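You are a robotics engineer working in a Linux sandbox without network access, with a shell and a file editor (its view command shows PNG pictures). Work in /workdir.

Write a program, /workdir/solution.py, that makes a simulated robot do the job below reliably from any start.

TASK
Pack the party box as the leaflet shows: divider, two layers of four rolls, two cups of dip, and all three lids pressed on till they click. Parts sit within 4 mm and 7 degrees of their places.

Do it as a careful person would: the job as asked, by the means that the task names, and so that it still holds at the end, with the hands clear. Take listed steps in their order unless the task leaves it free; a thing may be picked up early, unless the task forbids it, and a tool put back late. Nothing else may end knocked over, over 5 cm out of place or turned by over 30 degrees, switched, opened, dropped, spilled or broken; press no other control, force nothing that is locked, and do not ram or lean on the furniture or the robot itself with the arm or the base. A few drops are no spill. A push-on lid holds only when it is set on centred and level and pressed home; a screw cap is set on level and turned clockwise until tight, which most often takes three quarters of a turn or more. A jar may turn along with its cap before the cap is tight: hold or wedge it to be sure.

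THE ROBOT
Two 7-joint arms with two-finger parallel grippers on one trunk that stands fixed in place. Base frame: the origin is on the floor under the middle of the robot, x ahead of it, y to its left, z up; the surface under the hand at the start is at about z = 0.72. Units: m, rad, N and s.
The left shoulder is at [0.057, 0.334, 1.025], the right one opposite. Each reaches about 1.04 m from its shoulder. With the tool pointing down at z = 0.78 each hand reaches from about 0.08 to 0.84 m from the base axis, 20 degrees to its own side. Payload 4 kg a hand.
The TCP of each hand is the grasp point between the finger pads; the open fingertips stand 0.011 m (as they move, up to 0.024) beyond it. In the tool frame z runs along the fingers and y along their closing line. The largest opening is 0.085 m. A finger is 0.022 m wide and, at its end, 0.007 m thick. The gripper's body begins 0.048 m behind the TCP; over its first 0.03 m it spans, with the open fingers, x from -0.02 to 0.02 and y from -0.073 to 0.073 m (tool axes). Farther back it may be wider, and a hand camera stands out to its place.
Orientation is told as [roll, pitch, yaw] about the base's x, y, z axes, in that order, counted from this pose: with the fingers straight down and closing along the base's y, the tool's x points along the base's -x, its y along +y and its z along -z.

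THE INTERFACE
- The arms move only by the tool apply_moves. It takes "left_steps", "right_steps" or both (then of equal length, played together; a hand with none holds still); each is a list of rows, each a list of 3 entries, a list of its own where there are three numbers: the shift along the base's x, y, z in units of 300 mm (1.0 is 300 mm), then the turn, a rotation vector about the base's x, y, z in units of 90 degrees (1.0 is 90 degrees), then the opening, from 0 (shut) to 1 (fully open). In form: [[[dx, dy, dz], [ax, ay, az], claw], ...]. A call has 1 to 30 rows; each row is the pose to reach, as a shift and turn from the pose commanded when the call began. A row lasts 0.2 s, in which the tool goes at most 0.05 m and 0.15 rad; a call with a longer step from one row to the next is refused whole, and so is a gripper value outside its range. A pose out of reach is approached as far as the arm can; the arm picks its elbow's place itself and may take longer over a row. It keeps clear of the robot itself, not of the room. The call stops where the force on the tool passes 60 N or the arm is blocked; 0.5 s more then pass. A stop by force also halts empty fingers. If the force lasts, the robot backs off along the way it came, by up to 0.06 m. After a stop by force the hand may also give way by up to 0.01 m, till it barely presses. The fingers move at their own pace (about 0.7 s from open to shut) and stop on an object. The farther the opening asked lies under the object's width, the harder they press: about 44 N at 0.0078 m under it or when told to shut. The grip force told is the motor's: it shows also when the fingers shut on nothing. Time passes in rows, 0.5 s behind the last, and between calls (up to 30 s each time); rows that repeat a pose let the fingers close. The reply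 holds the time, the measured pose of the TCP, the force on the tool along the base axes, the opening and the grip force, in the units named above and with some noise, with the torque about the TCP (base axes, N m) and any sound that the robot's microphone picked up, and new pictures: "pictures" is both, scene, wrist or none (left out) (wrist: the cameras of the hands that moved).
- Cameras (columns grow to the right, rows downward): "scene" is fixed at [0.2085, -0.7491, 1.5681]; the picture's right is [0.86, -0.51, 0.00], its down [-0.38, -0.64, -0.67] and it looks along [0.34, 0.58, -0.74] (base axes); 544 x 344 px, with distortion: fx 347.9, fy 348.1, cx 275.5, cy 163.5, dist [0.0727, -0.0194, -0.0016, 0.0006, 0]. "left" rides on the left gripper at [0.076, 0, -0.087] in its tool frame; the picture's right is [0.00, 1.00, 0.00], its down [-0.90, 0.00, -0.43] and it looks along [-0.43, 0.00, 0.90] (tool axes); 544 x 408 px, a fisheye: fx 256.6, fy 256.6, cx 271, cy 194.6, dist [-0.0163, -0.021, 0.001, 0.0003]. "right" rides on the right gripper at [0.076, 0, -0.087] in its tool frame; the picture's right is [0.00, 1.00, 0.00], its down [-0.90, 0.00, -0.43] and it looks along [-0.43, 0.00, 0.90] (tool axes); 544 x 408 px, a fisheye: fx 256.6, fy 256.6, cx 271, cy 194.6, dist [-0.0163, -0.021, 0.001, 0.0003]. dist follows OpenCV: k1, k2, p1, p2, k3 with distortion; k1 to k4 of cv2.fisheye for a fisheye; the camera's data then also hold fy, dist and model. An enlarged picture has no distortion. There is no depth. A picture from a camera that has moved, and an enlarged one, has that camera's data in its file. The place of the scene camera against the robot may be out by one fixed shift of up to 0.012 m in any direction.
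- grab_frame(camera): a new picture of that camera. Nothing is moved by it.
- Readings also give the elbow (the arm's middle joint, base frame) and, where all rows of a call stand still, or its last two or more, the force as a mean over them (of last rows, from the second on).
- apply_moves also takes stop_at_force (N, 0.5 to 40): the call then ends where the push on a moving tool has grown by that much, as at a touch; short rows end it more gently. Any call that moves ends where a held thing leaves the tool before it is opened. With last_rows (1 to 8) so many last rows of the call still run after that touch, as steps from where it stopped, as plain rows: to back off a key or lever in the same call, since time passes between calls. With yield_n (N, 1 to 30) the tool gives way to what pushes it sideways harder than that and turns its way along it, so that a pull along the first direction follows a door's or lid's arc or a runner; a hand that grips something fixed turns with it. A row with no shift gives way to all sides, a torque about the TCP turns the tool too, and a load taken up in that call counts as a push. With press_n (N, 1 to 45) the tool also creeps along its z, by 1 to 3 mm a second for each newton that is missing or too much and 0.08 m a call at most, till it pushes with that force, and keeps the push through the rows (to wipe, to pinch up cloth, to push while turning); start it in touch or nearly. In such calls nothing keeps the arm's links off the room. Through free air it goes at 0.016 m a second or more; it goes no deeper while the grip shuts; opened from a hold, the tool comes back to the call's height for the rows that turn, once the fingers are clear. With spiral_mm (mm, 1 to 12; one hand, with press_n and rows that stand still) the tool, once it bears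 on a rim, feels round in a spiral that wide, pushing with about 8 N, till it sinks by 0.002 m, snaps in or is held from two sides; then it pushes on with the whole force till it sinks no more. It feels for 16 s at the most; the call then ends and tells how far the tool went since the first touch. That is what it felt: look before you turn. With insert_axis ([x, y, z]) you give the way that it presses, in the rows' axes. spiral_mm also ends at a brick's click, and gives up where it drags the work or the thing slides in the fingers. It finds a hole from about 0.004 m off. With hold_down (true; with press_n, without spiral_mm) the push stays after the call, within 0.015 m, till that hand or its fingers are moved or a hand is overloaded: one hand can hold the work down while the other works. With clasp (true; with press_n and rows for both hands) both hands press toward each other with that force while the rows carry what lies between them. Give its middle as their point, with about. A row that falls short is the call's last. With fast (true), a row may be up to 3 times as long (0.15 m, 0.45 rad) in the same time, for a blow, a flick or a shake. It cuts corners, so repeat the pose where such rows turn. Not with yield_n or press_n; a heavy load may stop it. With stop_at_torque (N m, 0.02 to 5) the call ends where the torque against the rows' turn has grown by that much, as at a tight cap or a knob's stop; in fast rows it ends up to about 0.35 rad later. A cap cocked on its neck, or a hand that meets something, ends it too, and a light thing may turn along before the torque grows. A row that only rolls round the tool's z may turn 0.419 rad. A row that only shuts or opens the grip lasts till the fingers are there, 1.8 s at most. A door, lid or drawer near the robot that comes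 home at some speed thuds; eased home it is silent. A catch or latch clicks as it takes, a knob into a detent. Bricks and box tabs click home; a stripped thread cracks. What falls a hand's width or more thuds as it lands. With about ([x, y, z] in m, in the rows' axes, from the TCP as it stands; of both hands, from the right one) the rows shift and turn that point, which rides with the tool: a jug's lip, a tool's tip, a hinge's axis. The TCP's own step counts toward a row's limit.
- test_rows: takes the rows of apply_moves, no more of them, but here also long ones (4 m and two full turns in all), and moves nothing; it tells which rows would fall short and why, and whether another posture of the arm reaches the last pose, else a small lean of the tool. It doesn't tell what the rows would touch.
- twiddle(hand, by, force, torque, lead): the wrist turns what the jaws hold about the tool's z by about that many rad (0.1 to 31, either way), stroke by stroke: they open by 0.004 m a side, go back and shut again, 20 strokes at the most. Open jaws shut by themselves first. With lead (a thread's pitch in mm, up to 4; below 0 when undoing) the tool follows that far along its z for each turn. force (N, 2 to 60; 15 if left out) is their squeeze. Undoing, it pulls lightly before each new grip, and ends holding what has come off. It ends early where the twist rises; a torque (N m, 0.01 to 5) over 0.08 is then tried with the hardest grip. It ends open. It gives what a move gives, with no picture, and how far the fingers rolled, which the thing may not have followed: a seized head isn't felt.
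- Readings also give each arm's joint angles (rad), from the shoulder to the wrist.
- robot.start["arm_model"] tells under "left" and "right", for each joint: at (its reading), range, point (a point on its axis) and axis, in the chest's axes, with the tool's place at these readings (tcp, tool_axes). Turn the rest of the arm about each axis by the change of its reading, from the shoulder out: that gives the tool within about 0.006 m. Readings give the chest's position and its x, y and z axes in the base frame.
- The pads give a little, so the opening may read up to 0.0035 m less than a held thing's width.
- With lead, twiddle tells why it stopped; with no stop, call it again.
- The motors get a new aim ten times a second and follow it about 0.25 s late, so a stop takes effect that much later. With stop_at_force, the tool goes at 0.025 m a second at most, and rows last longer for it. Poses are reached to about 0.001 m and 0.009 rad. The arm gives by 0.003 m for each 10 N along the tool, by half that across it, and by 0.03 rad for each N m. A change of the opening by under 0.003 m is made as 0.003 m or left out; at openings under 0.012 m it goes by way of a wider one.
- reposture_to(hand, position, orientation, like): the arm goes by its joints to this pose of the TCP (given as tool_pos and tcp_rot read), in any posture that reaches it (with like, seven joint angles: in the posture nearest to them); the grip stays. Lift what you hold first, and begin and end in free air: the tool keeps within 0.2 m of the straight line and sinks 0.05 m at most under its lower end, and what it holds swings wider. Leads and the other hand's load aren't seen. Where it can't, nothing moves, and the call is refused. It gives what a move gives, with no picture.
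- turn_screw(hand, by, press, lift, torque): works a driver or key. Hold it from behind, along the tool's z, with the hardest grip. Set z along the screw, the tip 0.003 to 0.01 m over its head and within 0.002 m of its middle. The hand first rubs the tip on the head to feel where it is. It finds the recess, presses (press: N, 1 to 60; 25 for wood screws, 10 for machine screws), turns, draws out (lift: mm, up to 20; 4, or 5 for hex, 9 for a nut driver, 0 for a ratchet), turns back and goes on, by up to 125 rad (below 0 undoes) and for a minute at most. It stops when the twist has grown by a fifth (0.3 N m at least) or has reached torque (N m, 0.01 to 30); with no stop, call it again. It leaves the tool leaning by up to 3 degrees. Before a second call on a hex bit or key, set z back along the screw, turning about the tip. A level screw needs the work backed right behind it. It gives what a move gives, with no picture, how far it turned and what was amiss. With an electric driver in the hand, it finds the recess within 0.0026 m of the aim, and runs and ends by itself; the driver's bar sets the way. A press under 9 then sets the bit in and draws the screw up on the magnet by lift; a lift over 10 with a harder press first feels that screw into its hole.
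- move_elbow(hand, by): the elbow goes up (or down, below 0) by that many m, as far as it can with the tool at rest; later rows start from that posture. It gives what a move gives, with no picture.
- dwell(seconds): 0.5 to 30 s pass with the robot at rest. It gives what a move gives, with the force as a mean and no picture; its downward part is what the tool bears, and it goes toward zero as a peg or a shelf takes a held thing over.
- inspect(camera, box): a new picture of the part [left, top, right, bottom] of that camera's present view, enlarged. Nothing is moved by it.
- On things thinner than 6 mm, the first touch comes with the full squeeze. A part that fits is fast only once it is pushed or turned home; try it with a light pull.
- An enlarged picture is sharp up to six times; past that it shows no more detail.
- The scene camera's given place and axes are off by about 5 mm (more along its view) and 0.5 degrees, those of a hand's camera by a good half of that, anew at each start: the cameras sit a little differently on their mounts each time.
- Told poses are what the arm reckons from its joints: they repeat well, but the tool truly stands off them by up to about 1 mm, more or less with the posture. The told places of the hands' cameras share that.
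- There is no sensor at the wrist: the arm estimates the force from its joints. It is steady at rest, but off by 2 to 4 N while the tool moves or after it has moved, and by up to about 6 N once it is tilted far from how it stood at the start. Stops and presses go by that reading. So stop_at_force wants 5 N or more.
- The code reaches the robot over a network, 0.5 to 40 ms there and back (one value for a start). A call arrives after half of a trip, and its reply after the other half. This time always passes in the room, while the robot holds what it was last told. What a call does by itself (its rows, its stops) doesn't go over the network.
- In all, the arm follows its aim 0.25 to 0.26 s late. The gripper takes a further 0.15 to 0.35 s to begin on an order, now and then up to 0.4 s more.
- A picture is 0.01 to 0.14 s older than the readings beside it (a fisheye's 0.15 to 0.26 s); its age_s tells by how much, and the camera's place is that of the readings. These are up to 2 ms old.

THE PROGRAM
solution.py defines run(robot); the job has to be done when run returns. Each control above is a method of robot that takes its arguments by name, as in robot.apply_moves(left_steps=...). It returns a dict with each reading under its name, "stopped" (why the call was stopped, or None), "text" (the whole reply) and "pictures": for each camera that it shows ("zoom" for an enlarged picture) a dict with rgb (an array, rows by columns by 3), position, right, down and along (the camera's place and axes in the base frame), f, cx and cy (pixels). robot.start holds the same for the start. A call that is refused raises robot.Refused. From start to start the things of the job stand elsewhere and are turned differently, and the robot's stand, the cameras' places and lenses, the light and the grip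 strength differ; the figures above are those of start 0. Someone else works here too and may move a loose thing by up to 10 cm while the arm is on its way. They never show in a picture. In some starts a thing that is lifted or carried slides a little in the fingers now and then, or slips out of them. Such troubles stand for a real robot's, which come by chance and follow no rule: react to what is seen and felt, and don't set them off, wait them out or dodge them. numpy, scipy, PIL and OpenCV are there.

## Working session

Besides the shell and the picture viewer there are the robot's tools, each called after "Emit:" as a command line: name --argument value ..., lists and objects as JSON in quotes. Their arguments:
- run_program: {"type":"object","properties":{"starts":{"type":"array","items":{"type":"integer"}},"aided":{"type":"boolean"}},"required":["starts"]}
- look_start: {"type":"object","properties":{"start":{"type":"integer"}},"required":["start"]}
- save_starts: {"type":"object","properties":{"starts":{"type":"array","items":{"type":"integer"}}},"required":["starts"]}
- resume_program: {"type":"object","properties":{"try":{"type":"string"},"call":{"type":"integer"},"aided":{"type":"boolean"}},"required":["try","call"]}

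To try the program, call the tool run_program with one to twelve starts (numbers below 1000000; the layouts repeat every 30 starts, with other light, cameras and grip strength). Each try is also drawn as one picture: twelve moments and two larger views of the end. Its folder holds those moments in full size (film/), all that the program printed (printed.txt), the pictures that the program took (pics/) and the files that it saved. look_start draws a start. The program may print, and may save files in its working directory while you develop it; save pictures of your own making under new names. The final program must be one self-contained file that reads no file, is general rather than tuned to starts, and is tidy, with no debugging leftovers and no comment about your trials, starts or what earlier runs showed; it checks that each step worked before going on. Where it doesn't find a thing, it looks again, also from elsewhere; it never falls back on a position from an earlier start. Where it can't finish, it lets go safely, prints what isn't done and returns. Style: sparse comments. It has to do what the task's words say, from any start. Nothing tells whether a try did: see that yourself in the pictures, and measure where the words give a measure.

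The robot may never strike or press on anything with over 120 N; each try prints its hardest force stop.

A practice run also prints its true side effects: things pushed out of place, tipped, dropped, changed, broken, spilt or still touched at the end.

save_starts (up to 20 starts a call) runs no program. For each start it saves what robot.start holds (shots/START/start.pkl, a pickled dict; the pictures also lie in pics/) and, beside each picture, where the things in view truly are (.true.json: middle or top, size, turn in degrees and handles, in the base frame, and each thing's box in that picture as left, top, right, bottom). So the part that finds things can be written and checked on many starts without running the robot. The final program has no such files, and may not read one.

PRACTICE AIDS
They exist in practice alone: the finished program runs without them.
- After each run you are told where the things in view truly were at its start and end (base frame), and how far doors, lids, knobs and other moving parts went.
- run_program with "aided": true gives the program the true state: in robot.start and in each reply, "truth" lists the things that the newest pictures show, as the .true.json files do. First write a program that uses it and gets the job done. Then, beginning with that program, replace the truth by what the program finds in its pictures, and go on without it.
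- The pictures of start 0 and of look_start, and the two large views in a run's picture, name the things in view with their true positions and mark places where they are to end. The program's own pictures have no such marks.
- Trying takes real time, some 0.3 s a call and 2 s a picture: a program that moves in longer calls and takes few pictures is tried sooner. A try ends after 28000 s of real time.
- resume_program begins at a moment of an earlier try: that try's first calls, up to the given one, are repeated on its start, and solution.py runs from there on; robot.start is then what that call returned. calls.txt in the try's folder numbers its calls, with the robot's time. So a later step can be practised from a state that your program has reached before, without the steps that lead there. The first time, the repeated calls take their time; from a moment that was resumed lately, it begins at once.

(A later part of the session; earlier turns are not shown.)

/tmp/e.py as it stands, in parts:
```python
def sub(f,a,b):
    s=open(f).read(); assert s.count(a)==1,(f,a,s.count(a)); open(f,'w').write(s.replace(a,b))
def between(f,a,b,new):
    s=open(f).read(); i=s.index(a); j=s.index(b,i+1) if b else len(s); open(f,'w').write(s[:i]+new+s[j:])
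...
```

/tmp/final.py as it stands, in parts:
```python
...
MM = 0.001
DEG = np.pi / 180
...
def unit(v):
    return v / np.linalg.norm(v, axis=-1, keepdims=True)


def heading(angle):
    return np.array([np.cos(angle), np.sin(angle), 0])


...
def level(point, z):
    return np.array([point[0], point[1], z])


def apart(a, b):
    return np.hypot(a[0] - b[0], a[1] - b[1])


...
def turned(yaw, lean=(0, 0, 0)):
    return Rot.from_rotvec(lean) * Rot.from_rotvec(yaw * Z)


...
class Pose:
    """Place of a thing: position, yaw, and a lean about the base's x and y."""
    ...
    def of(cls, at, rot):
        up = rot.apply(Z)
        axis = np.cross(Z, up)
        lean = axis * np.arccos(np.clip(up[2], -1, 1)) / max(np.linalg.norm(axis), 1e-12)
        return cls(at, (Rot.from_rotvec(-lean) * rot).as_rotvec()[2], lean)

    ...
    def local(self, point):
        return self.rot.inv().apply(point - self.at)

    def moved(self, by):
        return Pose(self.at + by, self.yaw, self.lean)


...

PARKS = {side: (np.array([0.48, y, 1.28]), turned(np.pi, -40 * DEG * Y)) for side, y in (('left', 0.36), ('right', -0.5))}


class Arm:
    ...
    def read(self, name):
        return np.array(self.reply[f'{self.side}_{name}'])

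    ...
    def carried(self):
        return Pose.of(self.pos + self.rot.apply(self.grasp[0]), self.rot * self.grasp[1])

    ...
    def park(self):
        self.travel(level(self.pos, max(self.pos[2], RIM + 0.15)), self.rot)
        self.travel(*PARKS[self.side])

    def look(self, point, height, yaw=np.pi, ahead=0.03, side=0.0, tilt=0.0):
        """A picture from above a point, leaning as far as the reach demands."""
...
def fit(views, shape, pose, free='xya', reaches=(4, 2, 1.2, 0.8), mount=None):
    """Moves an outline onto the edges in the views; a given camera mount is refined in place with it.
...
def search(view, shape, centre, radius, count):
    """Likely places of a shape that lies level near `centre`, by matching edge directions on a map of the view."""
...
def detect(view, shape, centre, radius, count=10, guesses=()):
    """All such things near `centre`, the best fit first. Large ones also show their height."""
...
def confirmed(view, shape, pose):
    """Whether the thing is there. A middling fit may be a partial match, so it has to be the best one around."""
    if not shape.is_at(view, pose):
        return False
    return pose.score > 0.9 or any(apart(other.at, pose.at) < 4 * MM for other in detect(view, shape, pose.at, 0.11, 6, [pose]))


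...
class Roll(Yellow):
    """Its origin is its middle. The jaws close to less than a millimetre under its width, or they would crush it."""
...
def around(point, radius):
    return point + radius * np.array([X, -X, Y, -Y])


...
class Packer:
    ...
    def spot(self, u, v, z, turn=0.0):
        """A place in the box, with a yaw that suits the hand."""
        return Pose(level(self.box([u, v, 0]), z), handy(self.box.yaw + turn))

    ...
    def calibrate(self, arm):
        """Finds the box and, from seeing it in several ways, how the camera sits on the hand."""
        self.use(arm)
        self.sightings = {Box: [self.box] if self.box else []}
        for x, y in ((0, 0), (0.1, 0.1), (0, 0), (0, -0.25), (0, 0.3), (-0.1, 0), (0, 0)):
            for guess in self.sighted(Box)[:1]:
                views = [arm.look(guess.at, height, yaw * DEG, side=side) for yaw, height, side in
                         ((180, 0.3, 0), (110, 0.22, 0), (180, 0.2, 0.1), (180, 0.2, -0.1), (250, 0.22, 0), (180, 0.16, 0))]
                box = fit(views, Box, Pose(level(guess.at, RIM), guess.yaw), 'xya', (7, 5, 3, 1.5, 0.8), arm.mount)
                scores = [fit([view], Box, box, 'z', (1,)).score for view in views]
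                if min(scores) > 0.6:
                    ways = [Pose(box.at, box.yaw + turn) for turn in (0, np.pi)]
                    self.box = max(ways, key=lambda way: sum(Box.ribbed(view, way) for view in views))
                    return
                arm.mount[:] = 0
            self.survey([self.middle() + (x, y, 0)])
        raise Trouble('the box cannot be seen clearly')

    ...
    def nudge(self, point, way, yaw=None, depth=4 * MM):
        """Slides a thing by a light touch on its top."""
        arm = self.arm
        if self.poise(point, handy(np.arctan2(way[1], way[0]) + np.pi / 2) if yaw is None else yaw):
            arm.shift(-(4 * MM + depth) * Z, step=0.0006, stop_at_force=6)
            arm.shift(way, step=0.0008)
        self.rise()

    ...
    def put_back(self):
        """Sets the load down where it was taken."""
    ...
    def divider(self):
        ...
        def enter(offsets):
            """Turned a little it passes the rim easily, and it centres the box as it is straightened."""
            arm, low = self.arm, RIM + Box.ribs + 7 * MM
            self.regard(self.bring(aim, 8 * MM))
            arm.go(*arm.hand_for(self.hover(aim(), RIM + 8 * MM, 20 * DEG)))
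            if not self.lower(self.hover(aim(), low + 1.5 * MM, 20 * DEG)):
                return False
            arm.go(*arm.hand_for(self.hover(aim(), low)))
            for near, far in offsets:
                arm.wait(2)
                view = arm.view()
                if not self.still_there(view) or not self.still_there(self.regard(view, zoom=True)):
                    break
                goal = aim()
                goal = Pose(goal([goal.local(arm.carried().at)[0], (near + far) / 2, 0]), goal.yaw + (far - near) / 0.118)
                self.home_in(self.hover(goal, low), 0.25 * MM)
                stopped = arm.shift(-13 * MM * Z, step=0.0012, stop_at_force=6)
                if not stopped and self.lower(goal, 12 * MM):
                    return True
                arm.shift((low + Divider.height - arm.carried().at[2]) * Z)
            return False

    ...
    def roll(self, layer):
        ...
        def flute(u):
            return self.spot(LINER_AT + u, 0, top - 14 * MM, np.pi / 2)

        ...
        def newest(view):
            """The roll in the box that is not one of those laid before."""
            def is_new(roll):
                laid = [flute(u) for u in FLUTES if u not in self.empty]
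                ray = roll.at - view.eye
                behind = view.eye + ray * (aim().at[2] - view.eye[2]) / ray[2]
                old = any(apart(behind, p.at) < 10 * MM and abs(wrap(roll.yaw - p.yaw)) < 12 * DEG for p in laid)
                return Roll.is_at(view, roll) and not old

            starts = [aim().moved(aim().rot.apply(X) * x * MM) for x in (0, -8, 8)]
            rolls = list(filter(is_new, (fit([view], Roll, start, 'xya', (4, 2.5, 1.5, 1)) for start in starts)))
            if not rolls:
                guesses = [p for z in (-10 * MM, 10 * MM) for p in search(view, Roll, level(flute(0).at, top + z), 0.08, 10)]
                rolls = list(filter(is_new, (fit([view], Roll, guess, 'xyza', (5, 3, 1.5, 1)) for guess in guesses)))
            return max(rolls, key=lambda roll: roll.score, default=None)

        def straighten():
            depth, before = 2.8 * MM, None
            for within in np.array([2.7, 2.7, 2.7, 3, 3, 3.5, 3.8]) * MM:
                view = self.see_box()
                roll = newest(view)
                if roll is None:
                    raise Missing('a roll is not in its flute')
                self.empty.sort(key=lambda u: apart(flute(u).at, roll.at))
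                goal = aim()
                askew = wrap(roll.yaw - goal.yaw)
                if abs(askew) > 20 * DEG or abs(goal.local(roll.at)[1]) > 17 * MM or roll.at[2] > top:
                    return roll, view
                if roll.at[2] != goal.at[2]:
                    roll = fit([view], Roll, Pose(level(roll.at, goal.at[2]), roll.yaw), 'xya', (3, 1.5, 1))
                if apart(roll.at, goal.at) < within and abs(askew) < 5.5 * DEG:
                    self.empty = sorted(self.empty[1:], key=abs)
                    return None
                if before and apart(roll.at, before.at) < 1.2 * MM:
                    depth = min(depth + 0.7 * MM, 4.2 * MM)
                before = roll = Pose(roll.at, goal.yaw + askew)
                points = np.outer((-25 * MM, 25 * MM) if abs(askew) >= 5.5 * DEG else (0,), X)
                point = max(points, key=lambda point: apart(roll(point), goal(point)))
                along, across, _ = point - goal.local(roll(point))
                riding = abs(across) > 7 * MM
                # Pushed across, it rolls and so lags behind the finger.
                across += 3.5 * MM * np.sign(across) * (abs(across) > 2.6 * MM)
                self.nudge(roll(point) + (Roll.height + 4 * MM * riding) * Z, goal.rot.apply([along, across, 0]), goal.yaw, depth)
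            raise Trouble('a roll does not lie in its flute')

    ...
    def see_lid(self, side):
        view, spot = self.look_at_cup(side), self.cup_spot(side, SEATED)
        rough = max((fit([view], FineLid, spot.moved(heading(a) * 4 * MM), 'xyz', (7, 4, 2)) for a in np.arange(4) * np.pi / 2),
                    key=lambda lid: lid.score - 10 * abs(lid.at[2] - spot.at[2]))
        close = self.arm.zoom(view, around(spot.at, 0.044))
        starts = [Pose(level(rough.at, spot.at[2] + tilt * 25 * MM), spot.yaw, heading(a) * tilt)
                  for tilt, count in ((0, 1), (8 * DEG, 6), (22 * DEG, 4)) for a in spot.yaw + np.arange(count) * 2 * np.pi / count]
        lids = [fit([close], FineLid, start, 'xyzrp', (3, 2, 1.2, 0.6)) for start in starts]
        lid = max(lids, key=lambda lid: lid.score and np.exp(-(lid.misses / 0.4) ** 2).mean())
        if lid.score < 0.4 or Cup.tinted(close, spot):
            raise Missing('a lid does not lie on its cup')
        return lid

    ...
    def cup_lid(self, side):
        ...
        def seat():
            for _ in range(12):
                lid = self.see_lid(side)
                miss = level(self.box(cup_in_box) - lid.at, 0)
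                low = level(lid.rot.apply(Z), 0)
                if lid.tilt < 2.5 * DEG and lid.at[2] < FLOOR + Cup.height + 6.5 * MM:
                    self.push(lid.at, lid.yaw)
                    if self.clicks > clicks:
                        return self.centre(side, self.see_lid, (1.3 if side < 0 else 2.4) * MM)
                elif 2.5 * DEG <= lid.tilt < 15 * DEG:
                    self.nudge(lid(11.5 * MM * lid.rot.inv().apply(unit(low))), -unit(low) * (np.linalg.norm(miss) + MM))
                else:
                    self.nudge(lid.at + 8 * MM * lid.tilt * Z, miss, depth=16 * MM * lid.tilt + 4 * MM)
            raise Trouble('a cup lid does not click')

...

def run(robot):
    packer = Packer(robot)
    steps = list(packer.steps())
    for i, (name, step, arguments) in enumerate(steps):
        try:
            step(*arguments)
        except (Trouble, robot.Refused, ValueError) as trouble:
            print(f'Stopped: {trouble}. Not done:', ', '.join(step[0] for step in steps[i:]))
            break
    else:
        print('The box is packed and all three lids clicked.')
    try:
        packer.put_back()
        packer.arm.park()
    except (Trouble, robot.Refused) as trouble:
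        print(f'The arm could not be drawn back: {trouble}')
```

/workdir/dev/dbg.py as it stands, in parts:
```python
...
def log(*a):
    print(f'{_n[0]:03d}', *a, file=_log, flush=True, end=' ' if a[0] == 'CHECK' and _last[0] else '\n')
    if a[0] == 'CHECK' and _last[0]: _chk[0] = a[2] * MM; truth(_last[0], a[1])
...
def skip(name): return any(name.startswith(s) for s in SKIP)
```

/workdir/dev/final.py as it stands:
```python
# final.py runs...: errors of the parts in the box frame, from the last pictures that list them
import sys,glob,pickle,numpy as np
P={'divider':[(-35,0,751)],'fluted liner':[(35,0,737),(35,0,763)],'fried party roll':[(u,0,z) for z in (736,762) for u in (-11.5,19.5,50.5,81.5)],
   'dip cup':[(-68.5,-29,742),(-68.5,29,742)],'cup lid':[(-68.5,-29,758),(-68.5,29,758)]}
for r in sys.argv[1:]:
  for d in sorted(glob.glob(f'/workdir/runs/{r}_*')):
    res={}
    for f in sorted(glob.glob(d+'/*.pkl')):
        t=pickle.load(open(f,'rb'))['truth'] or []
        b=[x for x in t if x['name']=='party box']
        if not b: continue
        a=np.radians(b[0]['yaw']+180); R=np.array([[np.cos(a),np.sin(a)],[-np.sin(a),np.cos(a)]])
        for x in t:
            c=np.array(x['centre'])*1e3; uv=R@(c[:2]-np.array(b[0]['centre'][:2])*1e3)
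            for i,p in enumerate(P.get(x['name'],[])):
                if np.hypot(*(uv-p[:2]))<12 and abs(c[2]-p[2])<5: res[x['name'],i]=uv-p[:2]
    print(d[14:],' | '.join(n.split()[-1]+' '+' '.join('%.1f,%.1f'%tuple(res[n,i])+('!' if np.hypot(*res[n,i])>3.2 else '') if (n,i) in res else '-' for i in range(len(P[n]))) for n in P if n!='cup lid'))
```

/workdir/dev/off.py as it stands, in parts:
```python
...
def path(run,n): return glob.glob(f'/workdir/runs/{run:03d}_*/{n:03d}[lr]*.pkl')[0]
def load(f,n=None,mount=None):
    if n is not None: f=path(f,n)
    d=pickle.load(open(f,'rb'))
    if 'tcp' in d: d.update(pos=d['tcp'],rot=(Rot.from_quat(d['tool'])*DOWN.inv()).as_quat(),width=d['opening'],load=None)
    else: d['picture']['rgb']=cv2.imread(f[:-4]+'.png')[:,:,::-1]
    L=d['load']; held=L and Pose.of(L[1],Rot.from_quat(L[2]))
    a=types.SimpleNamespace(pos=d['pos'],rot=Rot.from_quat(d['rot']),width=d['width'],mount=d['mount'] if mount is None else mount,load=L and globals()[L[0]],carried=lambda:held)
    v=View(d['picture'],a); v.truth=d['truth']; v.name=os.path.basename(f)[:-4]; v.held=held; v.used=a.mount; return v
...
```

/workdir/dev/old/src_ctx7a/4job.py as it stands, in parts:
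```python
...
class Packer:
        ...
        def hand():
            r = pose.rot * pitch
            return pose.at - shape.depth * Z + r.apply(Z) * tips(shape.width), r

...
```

View /workdir/pics/m.png

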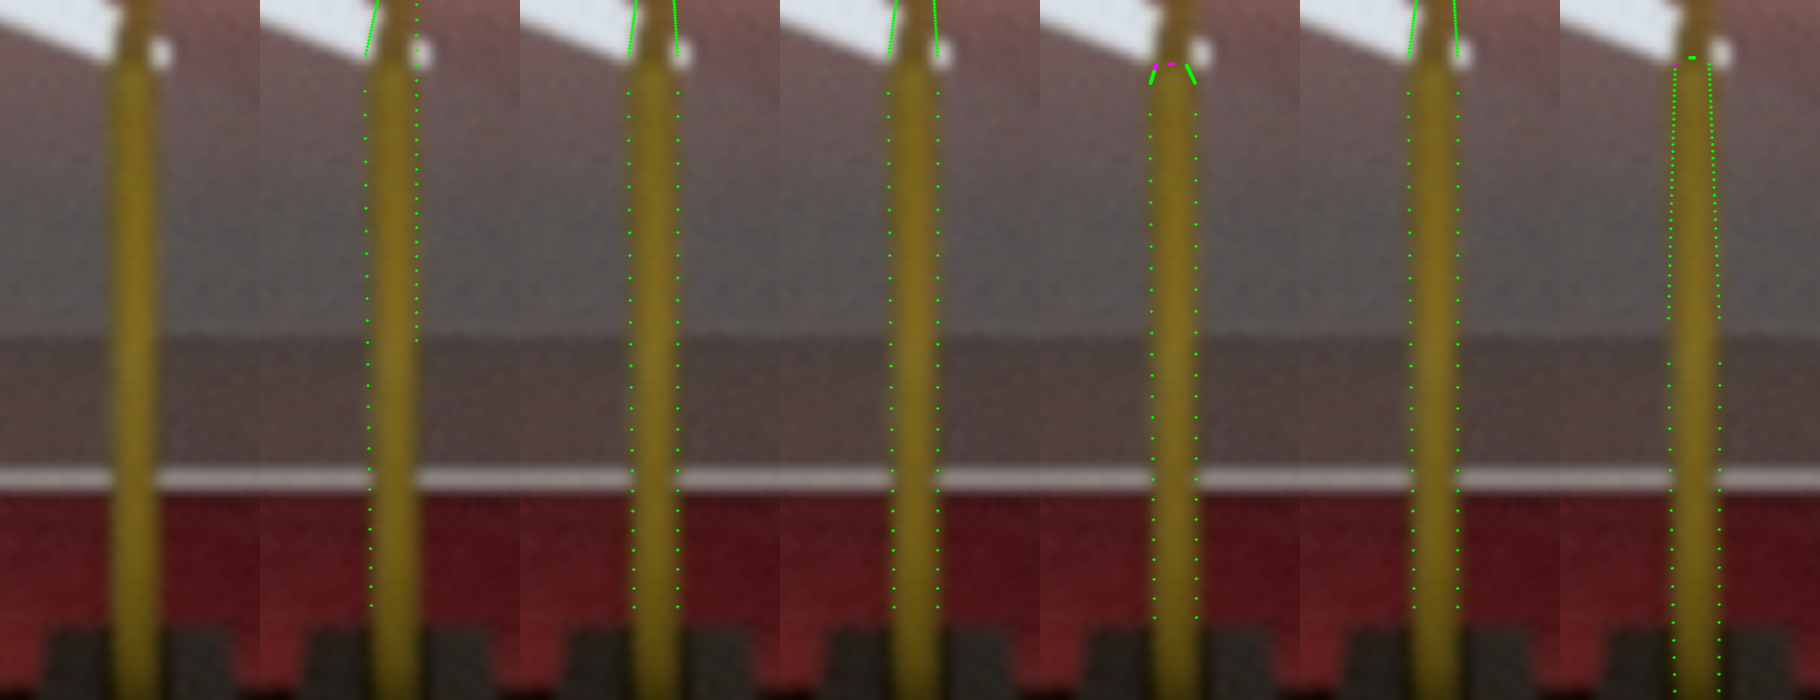

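```bash
cd /workdir; for d in runs/05[345]_*; do echo -n "$(basename $d):$(grep -c '  try' $d/log.txt) "; done; echo; cat > /tmp/a.py <<'E'
exec(open('/workdir/dev/off.py').read())
for d in sorted(glob.glob('/workdir/runs/0[45]*_start*')):
    out=[]
    for f in sorted(glob.glob(d+'/0[0-9][0-9]r_*.pkl')+glob.glob(d+'/0[0-9][0-9]l_*.pkl')):
        try: D=pickle.load(open(f,'rb'))
        except Exception: continue
        L=D.get('load')
        if not L or L[0]!='Divider' or not D.get('truth'): continue
        t=[t for t in D['truth'] if 'divider' in t['name']]
        if not t: continue
        t=t[0]; hand=Pose.of(D['pos'],Rot.from_quat(D['rot']))
        c=hand.local(np.array(t['centre']))*1e3
        out.append((os.path.basename(f)[:3],np.round(c[[0,2]]).astype(int).tolist(),t['tilt'],round(hand.tilt/DEG)))
    if out and (max(abs(o[1][1]-out[0][1][1]) for o in out)>2 or max(abs(o[1][0]-out[0][1][0]) for o in out)>2 or max(abs(o[2]-o[3]) for o in out)>2):
        seen=[]
        for o in out:
            if not seen or abs(o[1][0]-seen[-1][1][0])>1 or abs(o[1][1]-seen[-1][1][1])>1 or abs(o[2]-seen[-1][2])>1: seen.append(o)
        print(os.path.basename(d),seen[:6])
E
python /tmp/a.py
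```

```text
053_start10:2 053_start102:3 053_start19:2 053_start20:1 053_start23:2 053_start24:1 053_start27:1 053_start28:2 054_start50:1 054_start53:2 054_start54:1 054_start55:1 054_start56:1 054_start57:1 054_start58:6 054_start59:1 054_start60:1 054_start61:1 054_start62:5 054_start64:1 055_start61:1 055_start63:1 055_start65:1 055_start66:1 055_start67:1 055_start68:2 055_start69:2 055_start70:3 055_start71:33 055_start72:1 055_start73:1 055_start74:1 
054_start58 [('018', [-2, -32], 0, 0), ('022', [-2, -31], 2, 0)]
054_start62 [('018', [-2, -31], 0, 0), ('022', [-1, -32], 2, 0)]
055_start71 [('018', [-1, -31], 0, 0), ('019', [-1, -31], 8, 8), ('032', [-1, -31], 1, 0), ('033', [-1, -32], 9, 8), ('046', [-1, -31], 1, 0), ('047', [-2, -32], 10, 8)]
```

```bash
cd /workdir; grep -H -E " held |not in hand|SLIP" runs/05[0-5]_*/log.txt | sed 's/runs\///;s/\/log.txt//' | cut -c1-130 | awk 'NR<=90'
```

```text
050_start10:021 held divider [ 6.1 -0.1 -4. ] [-0.   8.  -0.6] 0.9
050_start10:026 held divider [-0.3 -0.2  0. ] [ 0.   0.  -0.2] 0.67
050_start10:028 held divider [-0.   0.2  0. ] [-0.  0. -0.] 0.68
050_start10:030 held divider [-6.3  0.3  0. ] [-0.  -8.   0.2] 0.96
050_start10:067 held roll [-2.   0.2 -0. ] [-0.  -0.   0.2] 1.0
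050_start10:071 held roll [-1.7 -0.2  0. ] [0.  0.  0.5] 0.96
050_start10:075 held roll [-2.2 -0.3 -0. ] [0.  0.  0.2] 0.98
050_start10:079 held roll [-1.8 -0.7  0. ] [0.  0.  0.3] 1.0
050_start10:111 SLIP cup lid [ 0.3181 -0.      0.7778] False
050_start11:025 held liner [ 0.1  0.3 -1.8] [ 0.  -0.   0.1] 0.76
050_start11:026 held liner [ 0.   0.1 -0.3] [0.  0.1 0. ] 0.74
050_start11:045 SLIP liner [ 0.5201 -0.539   0.8001] False
050_start11:049 held liner [-0.1  0.1 -0.1] [-0.2 -0.3 -0.1] 0.74
050_start13:045 held roll [-0.5  1.5  0. ] [-0. -0. -0.] 1.0
050_start15:040 held roll [-1.8 -0.1  0. ] [-0.   0.  -0.1] 1.0
050_start15:044 held roll [-1.6 -0.5 -0. ] [ 0.  -0.  -0.3] 1.0
050_start15:088 held cup lid [ 0.3  0.  -0.5] [-0.2 -0.4 -0. ] 0.74
050_start19:042 held roll [-1.5 -0.   0. ] [0.  0.  0.3] 1.0
050_start19:082 SLIP cup lid [0.2731 0.0775 0.7776] False
050_start19:084 SLIP cup lid [0.2727 0.0776 0.778 ] False
050_start19:101 SLIP cup lid [0.2718 0.0042 0.7772] False
050_start9:030 held roll [-2.  -0.3  0. ] [0. 0. 0.] 1.0
050_start9:036 held roll [-1.3  0.8 -0. ] [-0.   0.   0.2] 1.0
050_start9:042 held roll [-1.6  0.3  0. ] [0.  0.  0.3] 1.0
050_start9:046 held roll [-1.7  0.2  0. ] [-0.  -0.   0.1] 1.0
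050_start9:055 held roll [-1.9 -0.6 -0. ] [-0.  0. -0.] 1.0
050_start9:059 held roll [-2.1 -0.6  0. ] [-0.   0.  -0.1] 1.0
050_start9:063 held roll [-2.1 -0.9 -0. ] [0.  0.  0.3] 1.0
050_start9:069 held roll [-2.  -0.5 -0. ] [0.  0.  0.1] 0.98
050_start9:080 held cup [0.2 0.  0.5] [0. 0. 0.] 0.72
051_start16:017 SLIP divider [ 0.4044 -0.5885  0.8123] True
051_start17:017 SLIP divider [ 0.4065 -0.5357  0.8121] True
051_start17:026 SLIP liner [ 0.57   -0.4937  0.7855] True
051_start17:037 SLIP roll [0.5285 0.0345 0.8317] True
051_start17:045 SLIP roll [0.4626 0.0436 0.8317] True
051_start17:055 SLIP roll [ 0.4679 -0.0531  0.8322] True
051_start17:061 held roll [-9.2 -0.8 -0. ] [0.  8.  0.5] 0.56
051_start18:017 SLIP divider [ 0.3945 -0.5752  0.8116] True
051_start18:026 SLIP liner [ 0.568  -0.3919  0.7855] True
051_start18:037 SLIP roll [ 0.5337 -0.014   0.8316] True
051_start18:046 SLIP roll [0.471  0.0114 0.8323] True
051_start18:048 SLIP roll [ 0.4703 -0.018   0.7551] False
051_start18:050 SLIP roll [ 0.4706 -0.0179  0.7547] False
051_start18:052 SLIP roll [ 0.4705 -0.0184  0.7548] False
051_start18:054 SLIP roll [ 0.47   -0.0176  0.7549] False
051_start18:056 SLIP roll [ 0.4705 -0.0186  0.755 ] False
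051_start18:058 SLIP roll [ 0.4705 -0.018   0.7548] False
052_start18:033 SLIP roll [0.5411 0.0036 0.8312] True
052_start18:037 not in hand [480.5 -131.5 796.4 a-179.4 l0.0,-7.9 s0.38]
052_start18:037 SLIP roll [ 0.4853 -0.1311  0.8119] True
052_start18:042 SLIP roll [ 0.5089 -0.0835  0.8319] True
052_start18:046 held roll [-1.5 -0.1  0. ] [-0.   0.  -0.1] 1.0
052_start18:067 held roll [-1.3  0.9 -0. ] [-0.  -0.   0.4] 1.0
052_start18:073 held roll [-1.5  0.7 -0. ] [0.  0.  0.2] 1.0
052_start18:079 not in hand [481.6 -195.5 796.1 a179.9 l-0.5,-8.0 s0.41]
052_start18:079 SLIP roll [ 0.4852 -0.1936  0.812 ] True
052_start18:085 not in hand [485.6 -194.2 797.0 a-180.0 l-0.3,-7.9 s0.24]
052_start18:085 SLIP roll [ 0.4852 -0.1932  0.8124] True
052_start18:091 not in hand [485.0 -192.5 796.8 a-179.9 l0.1,-0.1 s0.00]
052_start18:091 SLIP roll [ 0.4847 -0.1949  0.8129] True
052_start18:093 SLIP roll [ 0.4902 -0.1082  0.8314] False
052_start18:099 not in hand [498.0 -192.5 792.4 a180.2 l0.2,-7.9 s0.30]
052_start18:099 SLIP roll [ 0.4852 -0.1937  0.8123] True
052_start18:105 not in hand [488.6 -195.5 797.4 a-176.0 l0.2,-0.2 s0.34]
052_start18:105 SLIP roll [ 0.486  -0.1945  0.8139] True
052_start18:111 not in hand [483.1 -196.3 797.8 a180.5 l-0.2,-8.0 s0.31]
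052_start18:111 SLIP roll [ 0.4852 -0.1952  0.8148] True
052_start21:035 SLIP roll [ 0.5169 -0.0177  0.832 ] True
052_start21:038 not in hand [458.6 -140.6 796.1 a-180.0 l-0.2,0.2 s0.00]
052_start21:038 SLIP roll [ 0.459  -0.1457  0.8115] True
052_start21:043 SLIP roll [ 0.4868 -0.0786  0.8315] True
052_start21:047 not in hand [457.7 -140.8 796.8 a180.0 l-0.2,0.2 s0.00]
052_start21:047 SLIP roll [ 0.4589 -0.1452  0.8129] True
052_start21:049 SLIP roll [ 0.4678 -0.1722  0.7591] False
052_start21:055 not in hand [463.8 -206.9 797.0 a179.7 l0.0,8.4 s0.31]
052_start21:055 SLIP roll [ 0.4588 -0.2079  0.8127] True
052_start21:076 held roll [-1.6  0.  -0. ] [0.  0.  0.1] 1.0
052_start21:090 not in hand [454.5 -204.0 798.0 a185.6 l0.4,-8.0 s0.41]
052_start21:090 SLIP roll [ 0.4564 -0.2037  0.8132] True
052_start21:092 SLIP roll [ 0.4555 -0.1195  0.8321] False
052_start21:101 SLIP cup [0.3594 0.1616 0.8062] False
052_start21:105 held cup [ 0.6  0.2 -0.9] [0. 0. 0.] 0.72
052_start21:129 not in hand [411.3 -191.9 870.4 a-179.7 l-0.3,7.8 s0.24]
052_start21:129 SLIP cup [ 0.4117 -0.1916  0.8847] True
052_start21:135 held cup [ 0.2 -0.2 -1. ] [0. 0. 0.] 0.71
052_start21:141 SLIP cup lid [0.3589 0.016  0.7746] True
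052_start21:159 not in hand [414.2 -188.8 870.1 a180.0 l4.8,-15.5 s0.32]
052_start21:159 SLIP cup lid [ 0.4125 -0.191   0.885 ] True
052_start21:178 SLIP box lid [ 0.405  -0.4363  0.7896] True
052_start21:181 held box lid [ 0.4 -0.8 -4.6] [ 0.  -0.  -0.2] 1.0
```

```bash
cd /workdir; cat > /tmp/a.py <<'E'
exec(open('/workdir/dev/off.py').read())
key={'Divider':'divider','Liner':'liner','Roll':'roll','Cup':'cup','CupLid':'lid','BoxLid':'lid'}
for d in sorted(glob.glob('/workdir/runs/0[345]*_start*')):
    prev=None
    for f in sorted(glob.glob(d+'/[0-9][0-9][0-9][lr]_*.pkl')):
        try: D=pickle.load(open(f,'rb'))
        except Exception: continue
        L=D.get('load')
        if not L or not D.get('truth') or 'pos' not in D: prev=None; continue
        hand=Pose.of(D['pos'],Rot.from_quat(D['rot']))
        t=[t for t in D['truth'] if 'centre' in t and np.linalg.norm(np.array(t['centre'])-hand.at)<0.05 and key.get(L[0],'?') in t['name']]
        if not t: prev=None; continue
        t=min(t,key=lambda t:np.linalg.norm(np.array(t['centre'])-hand.at))
        c=hand.local(np.array(t['centre']))*1e3
        cur=(L[0],c,t.get('tilt'),round(hand.tilt/DEG))
        if prev and prev[0]==cur[0] and np.linalg.norm(prev[1]-c)>2.6: print(os.path.basename(d),os.path.basename(f),L[0],np.round(prev[1],1),np.round(c-prev[1],1),prev[2:],cur[2:])
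        prev=cur
E
python /tmp/a.py | cut -c1-150 | tail -50
```

```text
037_start3 019r_approach.pkl Divider [ -1.9  -0.6 -38.9] [-0.4  0.4 -3.1] (1, 0) (1, 1)
040_start2 092r_run.pkl Liner [ -0.5  -0.2 -21.9] [-0.1  0.3 -4. ] (0, 0) (0, 0)
040_start5 097r_run.pkl Roll [ -0.5  -0.3 -18.2] [ 0.4 -0.2 -3.2] (0, 0) (0, 0)
054_start57 027r_examine.pkl Liner [ -0.7  -0.8 -21.8] [-0.2  0.8 -3.6] (1, 1) (0, 0)
055_start70 051r_approach.pkl Liner [ -0.6   0.1 -21.1] [ 0.3  0.3 -5. ] (0, 0) (0, 0)
055_start71 083r_approach.pkl Divider [ -1.9   0.5 -31.6] [ 0.6 -0.7 -5. ] (0, 0) (1, 1)
```

```bash
cd /workdir; grep -H -E " held |not in hand|SLIP" runs/05[345]_*/log.txt | grep -v "held roll" | sed 's/runs\///;s/\/log.txt//' | cut -c1-130; cat > /tmp/a.py <<'E'
exec(open('/workdir/dev/off.py').read())
for f in ('054_start57/027r_examine','055_start70/051r_approach'):
    v=load(f'/workdir/runs/{f}.pkl'); e=v.held; shape=Liner
    for reaches in ((1, 0.6), (3, 2, 1.2, 0.8)):
        p=fit([v],shape,e,shape.loose,reaches); print(p, np.round(e.local(p.at)*1e3,1))
    for z in (4,8):
        p=fit([v],shape,e.moved(-z*MM*Z),shape.loose,(4,2,1.2,0.8)); print(z,p, np.round(e.local(p.at)*1e3,1))
E
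python /tmp/a.py
```

```text
054_start53:027 held liner [-1.  1. -7.] [-0.2 -0.5 -0. ] 0.78
054_start53:047 STOP stopped in row 4 (right hand): the held thing left the tool; the commanded pose is now the measured one
054_start53:047 SLIP liner [ 0.6172 -0.4448  0.8277] True
054_start54:025 held liner [-0.8  1.9 -0. ] [-0.4 -0.3 -0.3] 0.82
054_start54:077 SLIP cup [0.3172 0.2682 0.8059] False
054_start55:025 held liner [-0.6 -0.1 -3.6] [-0.1  0.   0.1] 0.79
054_start55:047 STOP stopped in row 4 (right hand): the held thing left the tool; the commanded pose is now the measured one
054_start55:047 SLIP liner [ 0.6182 -0.4443  0.828 ] True
054_start55:050 held liner [-1.1 -0.2 -0.1] [ 0.  -0.1  0.1] 0.73
054_start56:076 held cup [-0.7 -1.6  0.2] [0. 0. 0.] 0.82
054_start57:025 held liner [-0.8  1.3  0.5] [-0.  -0.2 -0. ] 0.7
054_start57:027 held liner [-0.1  0.5 -4.1] [ 0.2  2.1 -0.2] 0.7
054_start57:048 held liner [-0.5  0.5  0.2] [-0.1 -0.4  0.1] 0.72
054_start57:099 held cup lid [0.8 1.9 0.1] [0.  0.3 0. ] 0.84
054_start58:057 SLIP liner [ 0.6206 -0.5267  0.7988] False
054_start58:082 held cup [-0.7  1.5  0.7] [0. 0. 0.] 0.8
054_start59:066 SLIP cup [0.2666 0.0462 0.8067] False
054_start60:025 held liner [-0.3  0.6 -0. ] [-0.1 -0.7 -0.1] 0.68
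054_start60:074 held cup [-0.1  0.8 -0.2] [0. 0. 0.] 0.75
054_start60:082 held cup lid [ 1.   1.3 -0.3] [-0.  -0.2 -0. ] 0.88
054_start61:046 held liner [-0.3 -0.3 -0.4] [ 3.4 -0.7  0.5] 0.57
054_start61:047 held liner [ 0.1 -0.   0.4] [ 0.6 -0.4  0.1] 0.54
054_start61:048 held liner [-0.4 -0.   0.3] [-0.1 -0.4  0.1] 0.56
054_start61:049 held liner [-0.4  0.2  1.1] [ 1.4 -0.2  0.2] 0.59
054_start61:050 held liner [ 1.5 -0.7 -7.2] [-7.4  0.9 -0.8] 0.62
054_start61:051 held liner [-1.1 -0.1  5. ] [ 4.5 -0.3  0.3] 0.66
054_start61:052 held liner [ 0.4  0.2 -1.3] [-1.2 -0.1 -0. ] 0.54
054_start61:053 held liner [-0.  -0.2 -0.8] [-1.6  0.3 -0.3] 0.59
054_start61:054 held liner [ 0.7  0.4 -2.9] [-2.2  0.4 -0.2] 0.61
054_start61:055 held liner [-1.  -0.4  4.6] [4.2 0.1 0.2] 0.65
054_start62:032 SLIP liner [ 0.518  -0.4955  0.7564] False
054_start62:035 held liner [-0.5  1.  -1.3] [-0.4  0.1 -0. ] 0.87
054_start64:024 SLIP liner [ 0.6192 -0.5444  0.7737] False
054_start64:028 held liner [-1.1 -1.   0.4] [ 0.1 -0.4 -0.1] 0.76
055_start63:045 SLIP liner [ 0.4641 -0.3332  0.8006] False
055_start65:077 SLIP cup [0.324  0.0932 0.806 ] False
055_start66:025 held liner [-1.4  1.2 -0.1] [ 0.  -0.2 -0.1] 0.8
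055_start68:072 SLIP cup [0.3283 0.1687 0.806 ] False
055_start70:029 held liner [-0.5  0.5 -6.4] [ 0.   0.1 -0.1] 0.84
055_start70:051 held liner [ 0.4 -0.4 -4.7] [0.3 0.1 0.2] 0.85
055_start71:018 held divider [2.5 0.1 0. ] [-1.2 -8.   0. ] 0.99
055_start71:079 held divider [ 1.6 -0.1 -0. ] [-0.4  0.   0. ] 1.0
055_start71:079 SLIP divider [ 0.3585 -0.5777  0.8321] False
055_start71:145 held cup [0.  0.4 0.2] [0. 0. 0.] 0.74
055_start71:152 held cup [-0.2  0.4  0.2] [0. 0. 0.] 0.73
055_start71:173 held cup lid [-1.6 -0.1 -1.2] [-0.5 -7.5  0. ] 0.61
055_start71:177 held cup lid [1.6 0.2 1.2] [0.6 6.9 0. ] 0.92
055_start72:084 held cup lid [-0.1  1.5  0.3] [-0.2 -0.5  0. ] 0.85
055_start73:024 SLIP liner [ 0.6177 -0.4956  0.7997] False
055_start73:028 held liner [-1.5  0.8  0.1] [-0.2 -0.4 -0.1] 0.85
[385.62 -90.83 872.14 a179.50 l0.1,-1.9 s0.70] [-0.1  0.5 -4.1]
[385.57 -90.76 871.81 a179.59 l0.3,0.2 s0.69] [-0.   0.5 -4.4]
4 [385.57 -90.76 871.81 a179.59 l0.3,0.2 s0.69] [-0.   0.5 -4.4]
8 [385.57 -90.75 871.81 a179.60 l0.3,0.2 s0.69] [-0.   0.5 -4.4]
[419.95 -146.60 809.11 a176.96 l-0.5,-0.0 s0.85] [ 0.4 -0.4 -4.7]
[419.88 -146.67 808.86 a176.90 l-0.2,-0.2 s0.85] [ 0.5 -0.4 -5. ]
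4 [419.88 -146.67 808.86 a176.89 l-0.1,-0.2 s0.84] [ 0.5 -0.4 -5. ]
8 [419.88 -146.67 808.86 a176.89 l-0.1,-0.2 s0.84] [ 0.5 -0.4 -5. ]
```

```bash
cd /workdir; mkdir -p dev/old/src_ctx10a; cp dev/src/*.py dev/old/src_ctx10a/; cat > /tmp/a.py <<'E'
exec(open('/tmp/e.py').read())
between(J,"        if pose.score < 0.75:\n            starts = [Pose(expected([x, 0, z])","            poses = [fit([view], shape, start, shape.loose, (4, 2, 1.2, 0.8))",
"""        sinks = (0, -5) if 'z' in shape.loose else (0,)
        if pose.score < (0.75 if 'z' in shape.loose else 0.55):
            starts = [expected.moved(expected.rot.apply([x, 0, z]) * MM) for x in (-6, 0, 6) for z in sinks]
""")
E
cat /tmp/e.py; python /tmp/a.py; grep -n -A14 "def regard" dev/src/4job.py | cut -c1-140
```

```text
def sub(f,a,b):
    s=open(f).read(); assert s.count(a)==1,(f,a,s.count(a)); open(f,'w').write(s.replace(a,b))
def between(f,a,b,new):
    s=open(f).read(); i=s.index(a); j=s.index(b,i+1) if b else len(s); open(f,'w').write(s[:i]+new+s[j:])
C,F,S,J=['/workdir/dev/src/'+n for n in ('1core.py','2fit.py','3shapes.py','4job.py')]
253:    def regard(self, view, zoom=False):
254-        """Measures how the load sits in the hand."""
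255-        arm, expected = self.arm, self.arm.carried()
256-        shape = IN_HAND.get(arm.load, arm.load)
257-        pose = max((fit([view], shape, expected, shape.loose, reaches) for reaches in ((1, 0.6), (3, 2, 1.2, 0.8))),
258-                   key=lambda p: p.score)
259-        sinks = (0, -5) if 'z' in shape.loose else (0,)
260-        if pose.score < (0.75 if 'z' in shape.loose else 0.55):
261-            starts = [expected.moved(expected.rot.apply([x, 0, z]) * MM) for x in (-6, 0, 6) for z in sinks]
262-            poses = [fit([view], shape, start, shape.loose, (4, 2, 1.2, 0.8)) for start in starts]
263-            pose = max([pose] + poses, key=lambda p: p.score - 10 * np.linalg.norm(p.at - expected.at))
264-        if pose.score < 0.45:
265-            log('not in hand', pose)
266-            raise Slip
267-        if zoom:
```

```bash
cd /workdir; cat > /tmp/a.py <<'E'
exec(open('/tmp/e.py').read())
between(J,"        sinks = (0, -5) if","            poses = [fit([view], shape, start, shape.loose, (4, 2, 1.2, 0.8))",
"""        sinks = 'z' in shape.loose
        if pose.score < (0.75 if sinks else 0.55):
            starts = [expected.moved(expected.rot.apply([x, 0, z]) * MM) for x in (-6, 0, 6) for z in {0, -5 * sinks}]
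""")
sub(C,"""PARKS = {side: (np.array([0.48, y, 1.28]), turned(np.pi, -40 * DEG * Y)) for side, y in (('left', 0.36), ('right', -0.5))}
""","""PARKS = {side: (np.array([0.48, y, 1.28]), turned(np.pi, -40 * DEG * Y))
         for side, y in (('left', 0.36), ('right', -0.5))}
""")
sub(F,"""    return pose.score > 0.9 or any(apart(other.at, pose.at) < 4 * MM for other in detect(view, shape, pose.at, 0.11, 6, [pose]))
""","""    rivals = [pose] if pose.score > 0.9 else detect(view, shape, pose.at, 0.11, 6, [pose])
    return any(apart(other.at, pose.at) < 4 * MM for other in rivals)
""")
sub(J,"""                views = [arm.look(guess.at, height, yaw * DEG, side=side) for yaw, height, side in
                         ((180, 0.3, 0), (110, 0.22, 0), (180, 0.2, 0.1), (180, 0.2, -0.1), (250, 0.22, 0), (180, 0.16, 0))]
""","""                views = [arm.look(guess.at, height, yaw * DEG, side=side) for yaw, height, side in stands]
""")
sub(J,"""        self.sightings = {Box: [self.box] if self.box else []}
""","""        self.sightings = {Box: [self.box] if self.box else []}
        stands = (180, 0.3, 0), (110, 0.22, 0), (180, 0.2, 0.1), (180, 0.2, -0.1), (250, 0.22, 0), (180, 0.16, 0)
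""")
sub(J,"""                goal = Pose(goal([goal.local(arm.carried().at)[0], (near + far) / 2, 0]), goal.yaw + (far - near) / 0.118)
""","""                lengthwise = goal.local(arm.carried().at)[0]
                goal = Pose(goal([lengthwise, (near + far) / 2, 0]), goal.yaw + (far - near) / 0.118)
""")
sub(J,"""                guesses = [p for z in (-10 * MM, 10 * MM) for p in search(view, Roll, level(flute(0).at, top + z), 0.08, 10)]
""","""                planes = [level(flute(0).at, top + z) for z in (-10 * MM, 10 * MM)]
                guesses = [guess for plane in planes for guess in search(view, Roll, plane, 0.08, 10)]
""")
sub(J,"""                self.nudge(roll(point) + (Roll.height + 4 * MM * riding) * Z, goal.rot.apply([along, across, 0]), goal.yaw, depth)
""","""                crest = roll(point) + (Roll.height + 4 * MM * riding) * Z
                self.nudge(crest, goal.rot.apply([along, across, 0]), goal.yaw, depth)
""")
sub(J,"""        rough = max((fit([view], FineLid, spot.moved(heading(a) * 4 * MM), 'xyz', (7, 4, 2)) for a in np.arange(4) * np.pi / 2),
                    key=lambda lid: lid.score - 10 * abs(lid.at[2] - spot.at[2]))
""","""        rough = max((fit([view], FineLid, spot.moved(shift), 'xyz', (7, 4, 2)) for shift in around(0, 4 * MM)),
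                    key=lambda lid: lid.score - 10 * abs(lid.at[2] - spot.at[2]))
""")
sub(J,"""        starts = [Pose(level(rough.at, spot.at[2] + tilt * 25 * MM), spot.yaw, heading(a) * tilt)
                  for tilt, count in ((0, 1), (8 * DEG, 6), (22 * DEG, 4)) for a in spot.yaw + np.arange(count) * 2 * np.pi / count]
""","""        starts = [Pose(level(rough.at, spot.at[2] + tilt * 25 * MM), spot.yaw, heading(spot.yaw + a) * tilt)
                  for tilt, count in ((0, 1), (8 * DEG, 6), (22 * DEG, 4))
                  for a in np.arange(count) * 2 * np.pi / count]
""")
sub(J,"""                    self.nudge(lid(11.5 * MM * lid.rot.inv().apply(unit(low))), -unit(low) * (np.linalg.norm(miss) + MM))
""","""                    self.nudge(lid(11.5 * MM * lid.rot.inv().apply(low)), -low * (np.linalg.norm(miss) + MM))
""")
sub(J,"""                low = level(lid.rot.apply(Z), 0)
""","")
sub(J,"""                elif 2.5 * DEG <= lid.tilt < 15 * DEG:
""","""                elif 2.5 * DEG <= lid.tilt < 15 * DEG:
                    low = unit(level(lid.rot.apply(Z), 0))
""")
between(J,"def run(robot):",None,'''def run(robot):
    packer = Packer(robot)
    steps = list(packer.steps())
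    try:
        while steps:
            _, step, arguments = steps[0]
            if skip(steps[0][0]): steps.pop(0); continue  #dev
            log('==', steps[0][0], packer.arm.reply['clock'])
            step(*arguments)
            steps.pop(0)
        print('The box is packed and all three lids clicked.')
    except (Trouble, robot.Refused, ValueError) as trouble:
        print(f'Stopped: {trouble}. Not done:', ', '.join(name for name, _, _ in steps))
    try:
        packer.put_back()
        packer.arm.park()
    except (Trouble, robot.Refused) as trouble:
        print(f'The arm could not be drawn back: {trouble}')
''')
E
python /tmp/a.py; python dev/tidy.py /tmp/final.py; awk 'length>120' /tmp/final.py; grep -H "left the tool" runs/*/log.txt | cut -d: -f1 | sort | uniq -c; ls runs | wc -l; cat dev/build.sh
```

```text
unused view in tinted 543
unused pose in tinted 543
unused eye in outline 553
unused eye in outline 601
unused eye in outline 689
unused eye in outline 701
once __call__
1384 lines; longest 120 ; over 120: 0
      1 runs/029_start0/log.txt
      1 runs/036_start3/log.txt
      1 runs/039_start5/log.txt
      1 runs/043_start0/log.txt
      1 runs/043_start2/log.txt
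      1 runs/043_start3/log.txt
      1 runs/043_start5/log.txt
      1 runs/043_start6/log.txt
      1 runs/043_start7/log.txt
      1 runs/048_start102/log.txt
      1 runs/054_start53/log.txt
      1 runs/054_start55/log.txt
129
cd /workdir; cat dev/src/[1-4]*.py dev/dbg.py > solution.py; echo "$1" >> solution.py
cd /tmp && python - <<'P'
import runpy,builtins,dis,types
g=runpy.run_path('/workdir/solution.py')
def walk(c):
    for i in dis.get_instructions(c):
        if i.opname=='LOAD_GLOBAL' and i.argval not in g and not hasattr(builtins,i.argval): print('UNDEFINED',i.argval,c.co_name)
    for k in c.co_consts:
        if isinstance(k,types.CodeType): walk(k)
walk(compile(open('/workdir/solution.py').read(),'s','exec'))
P
```

```bash
cd /workdir; for f in $(grep -l "left the tool" runs/*/log.txt); do n=$(grep -n "left the tool" $f | head -1 | cut -d: -f1); echo "$f: $(head -$n $f | grep '==' | tail -1) | $(sed -n "$((n+1))p" $f | cut -c1-80)"; done; bash dev/build.sh ""
```

```text
runs/029_start0/log.txt: 057 == liner 2 313.4 | 061 near liner [666.1 -496.7 750.0 a179.9 s0.73] [ 0.2 -0.1  0. ] pitch 0
runs/036_start3/log.txt: 022 == liner 1 113.7 | 024 SLIP liner [ 0.4624 -0.3329  0.8365] True
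runs/039_start5/log.txt: 082 == cup 1 451.3 | 085 SLIP cup [ 0.4615 -0.3001  0.8491] True
runs/043_start0/log.txt:  | 000 T 19.75 30.0 24.0 20.5 0.0 20.5
runs/043_start2/log.txt:  | 000 T 19.6 29.6 23.6 19.2 0.1 19.2
runs/043_start3/log.txt:  | 000 T 19.6 29.7 23.7 19.5 0.0 19.5
runs/043_start5/log.txt:  | 000 T 19.6 29.4 23.7 19.2 0.07 19.2
runs/043_start6/log.txt:  | 000 T 19.6 29.6 23.5 19.7 0.1 19.7
runs/043_start7/log.txt:  | 000 T 19.6 30.0 24.2 19.5 0.03 19.5
runs/048_start102/log.txt: 013 == divider 41.1 | 017 SLIP divider [ 0.3041 -0.5861  0.8537] True
runs/054_start53/log.txt: 045 == liner 2 307.9 | 047 SLIP liner [ 0.6172 -0.4448  0.8277] True
runs/054_start55/log.txt: 045 == liner 2 321.1 | 047 SLIP liner [ 0.6182 -0.4443  0.828 ] True
```

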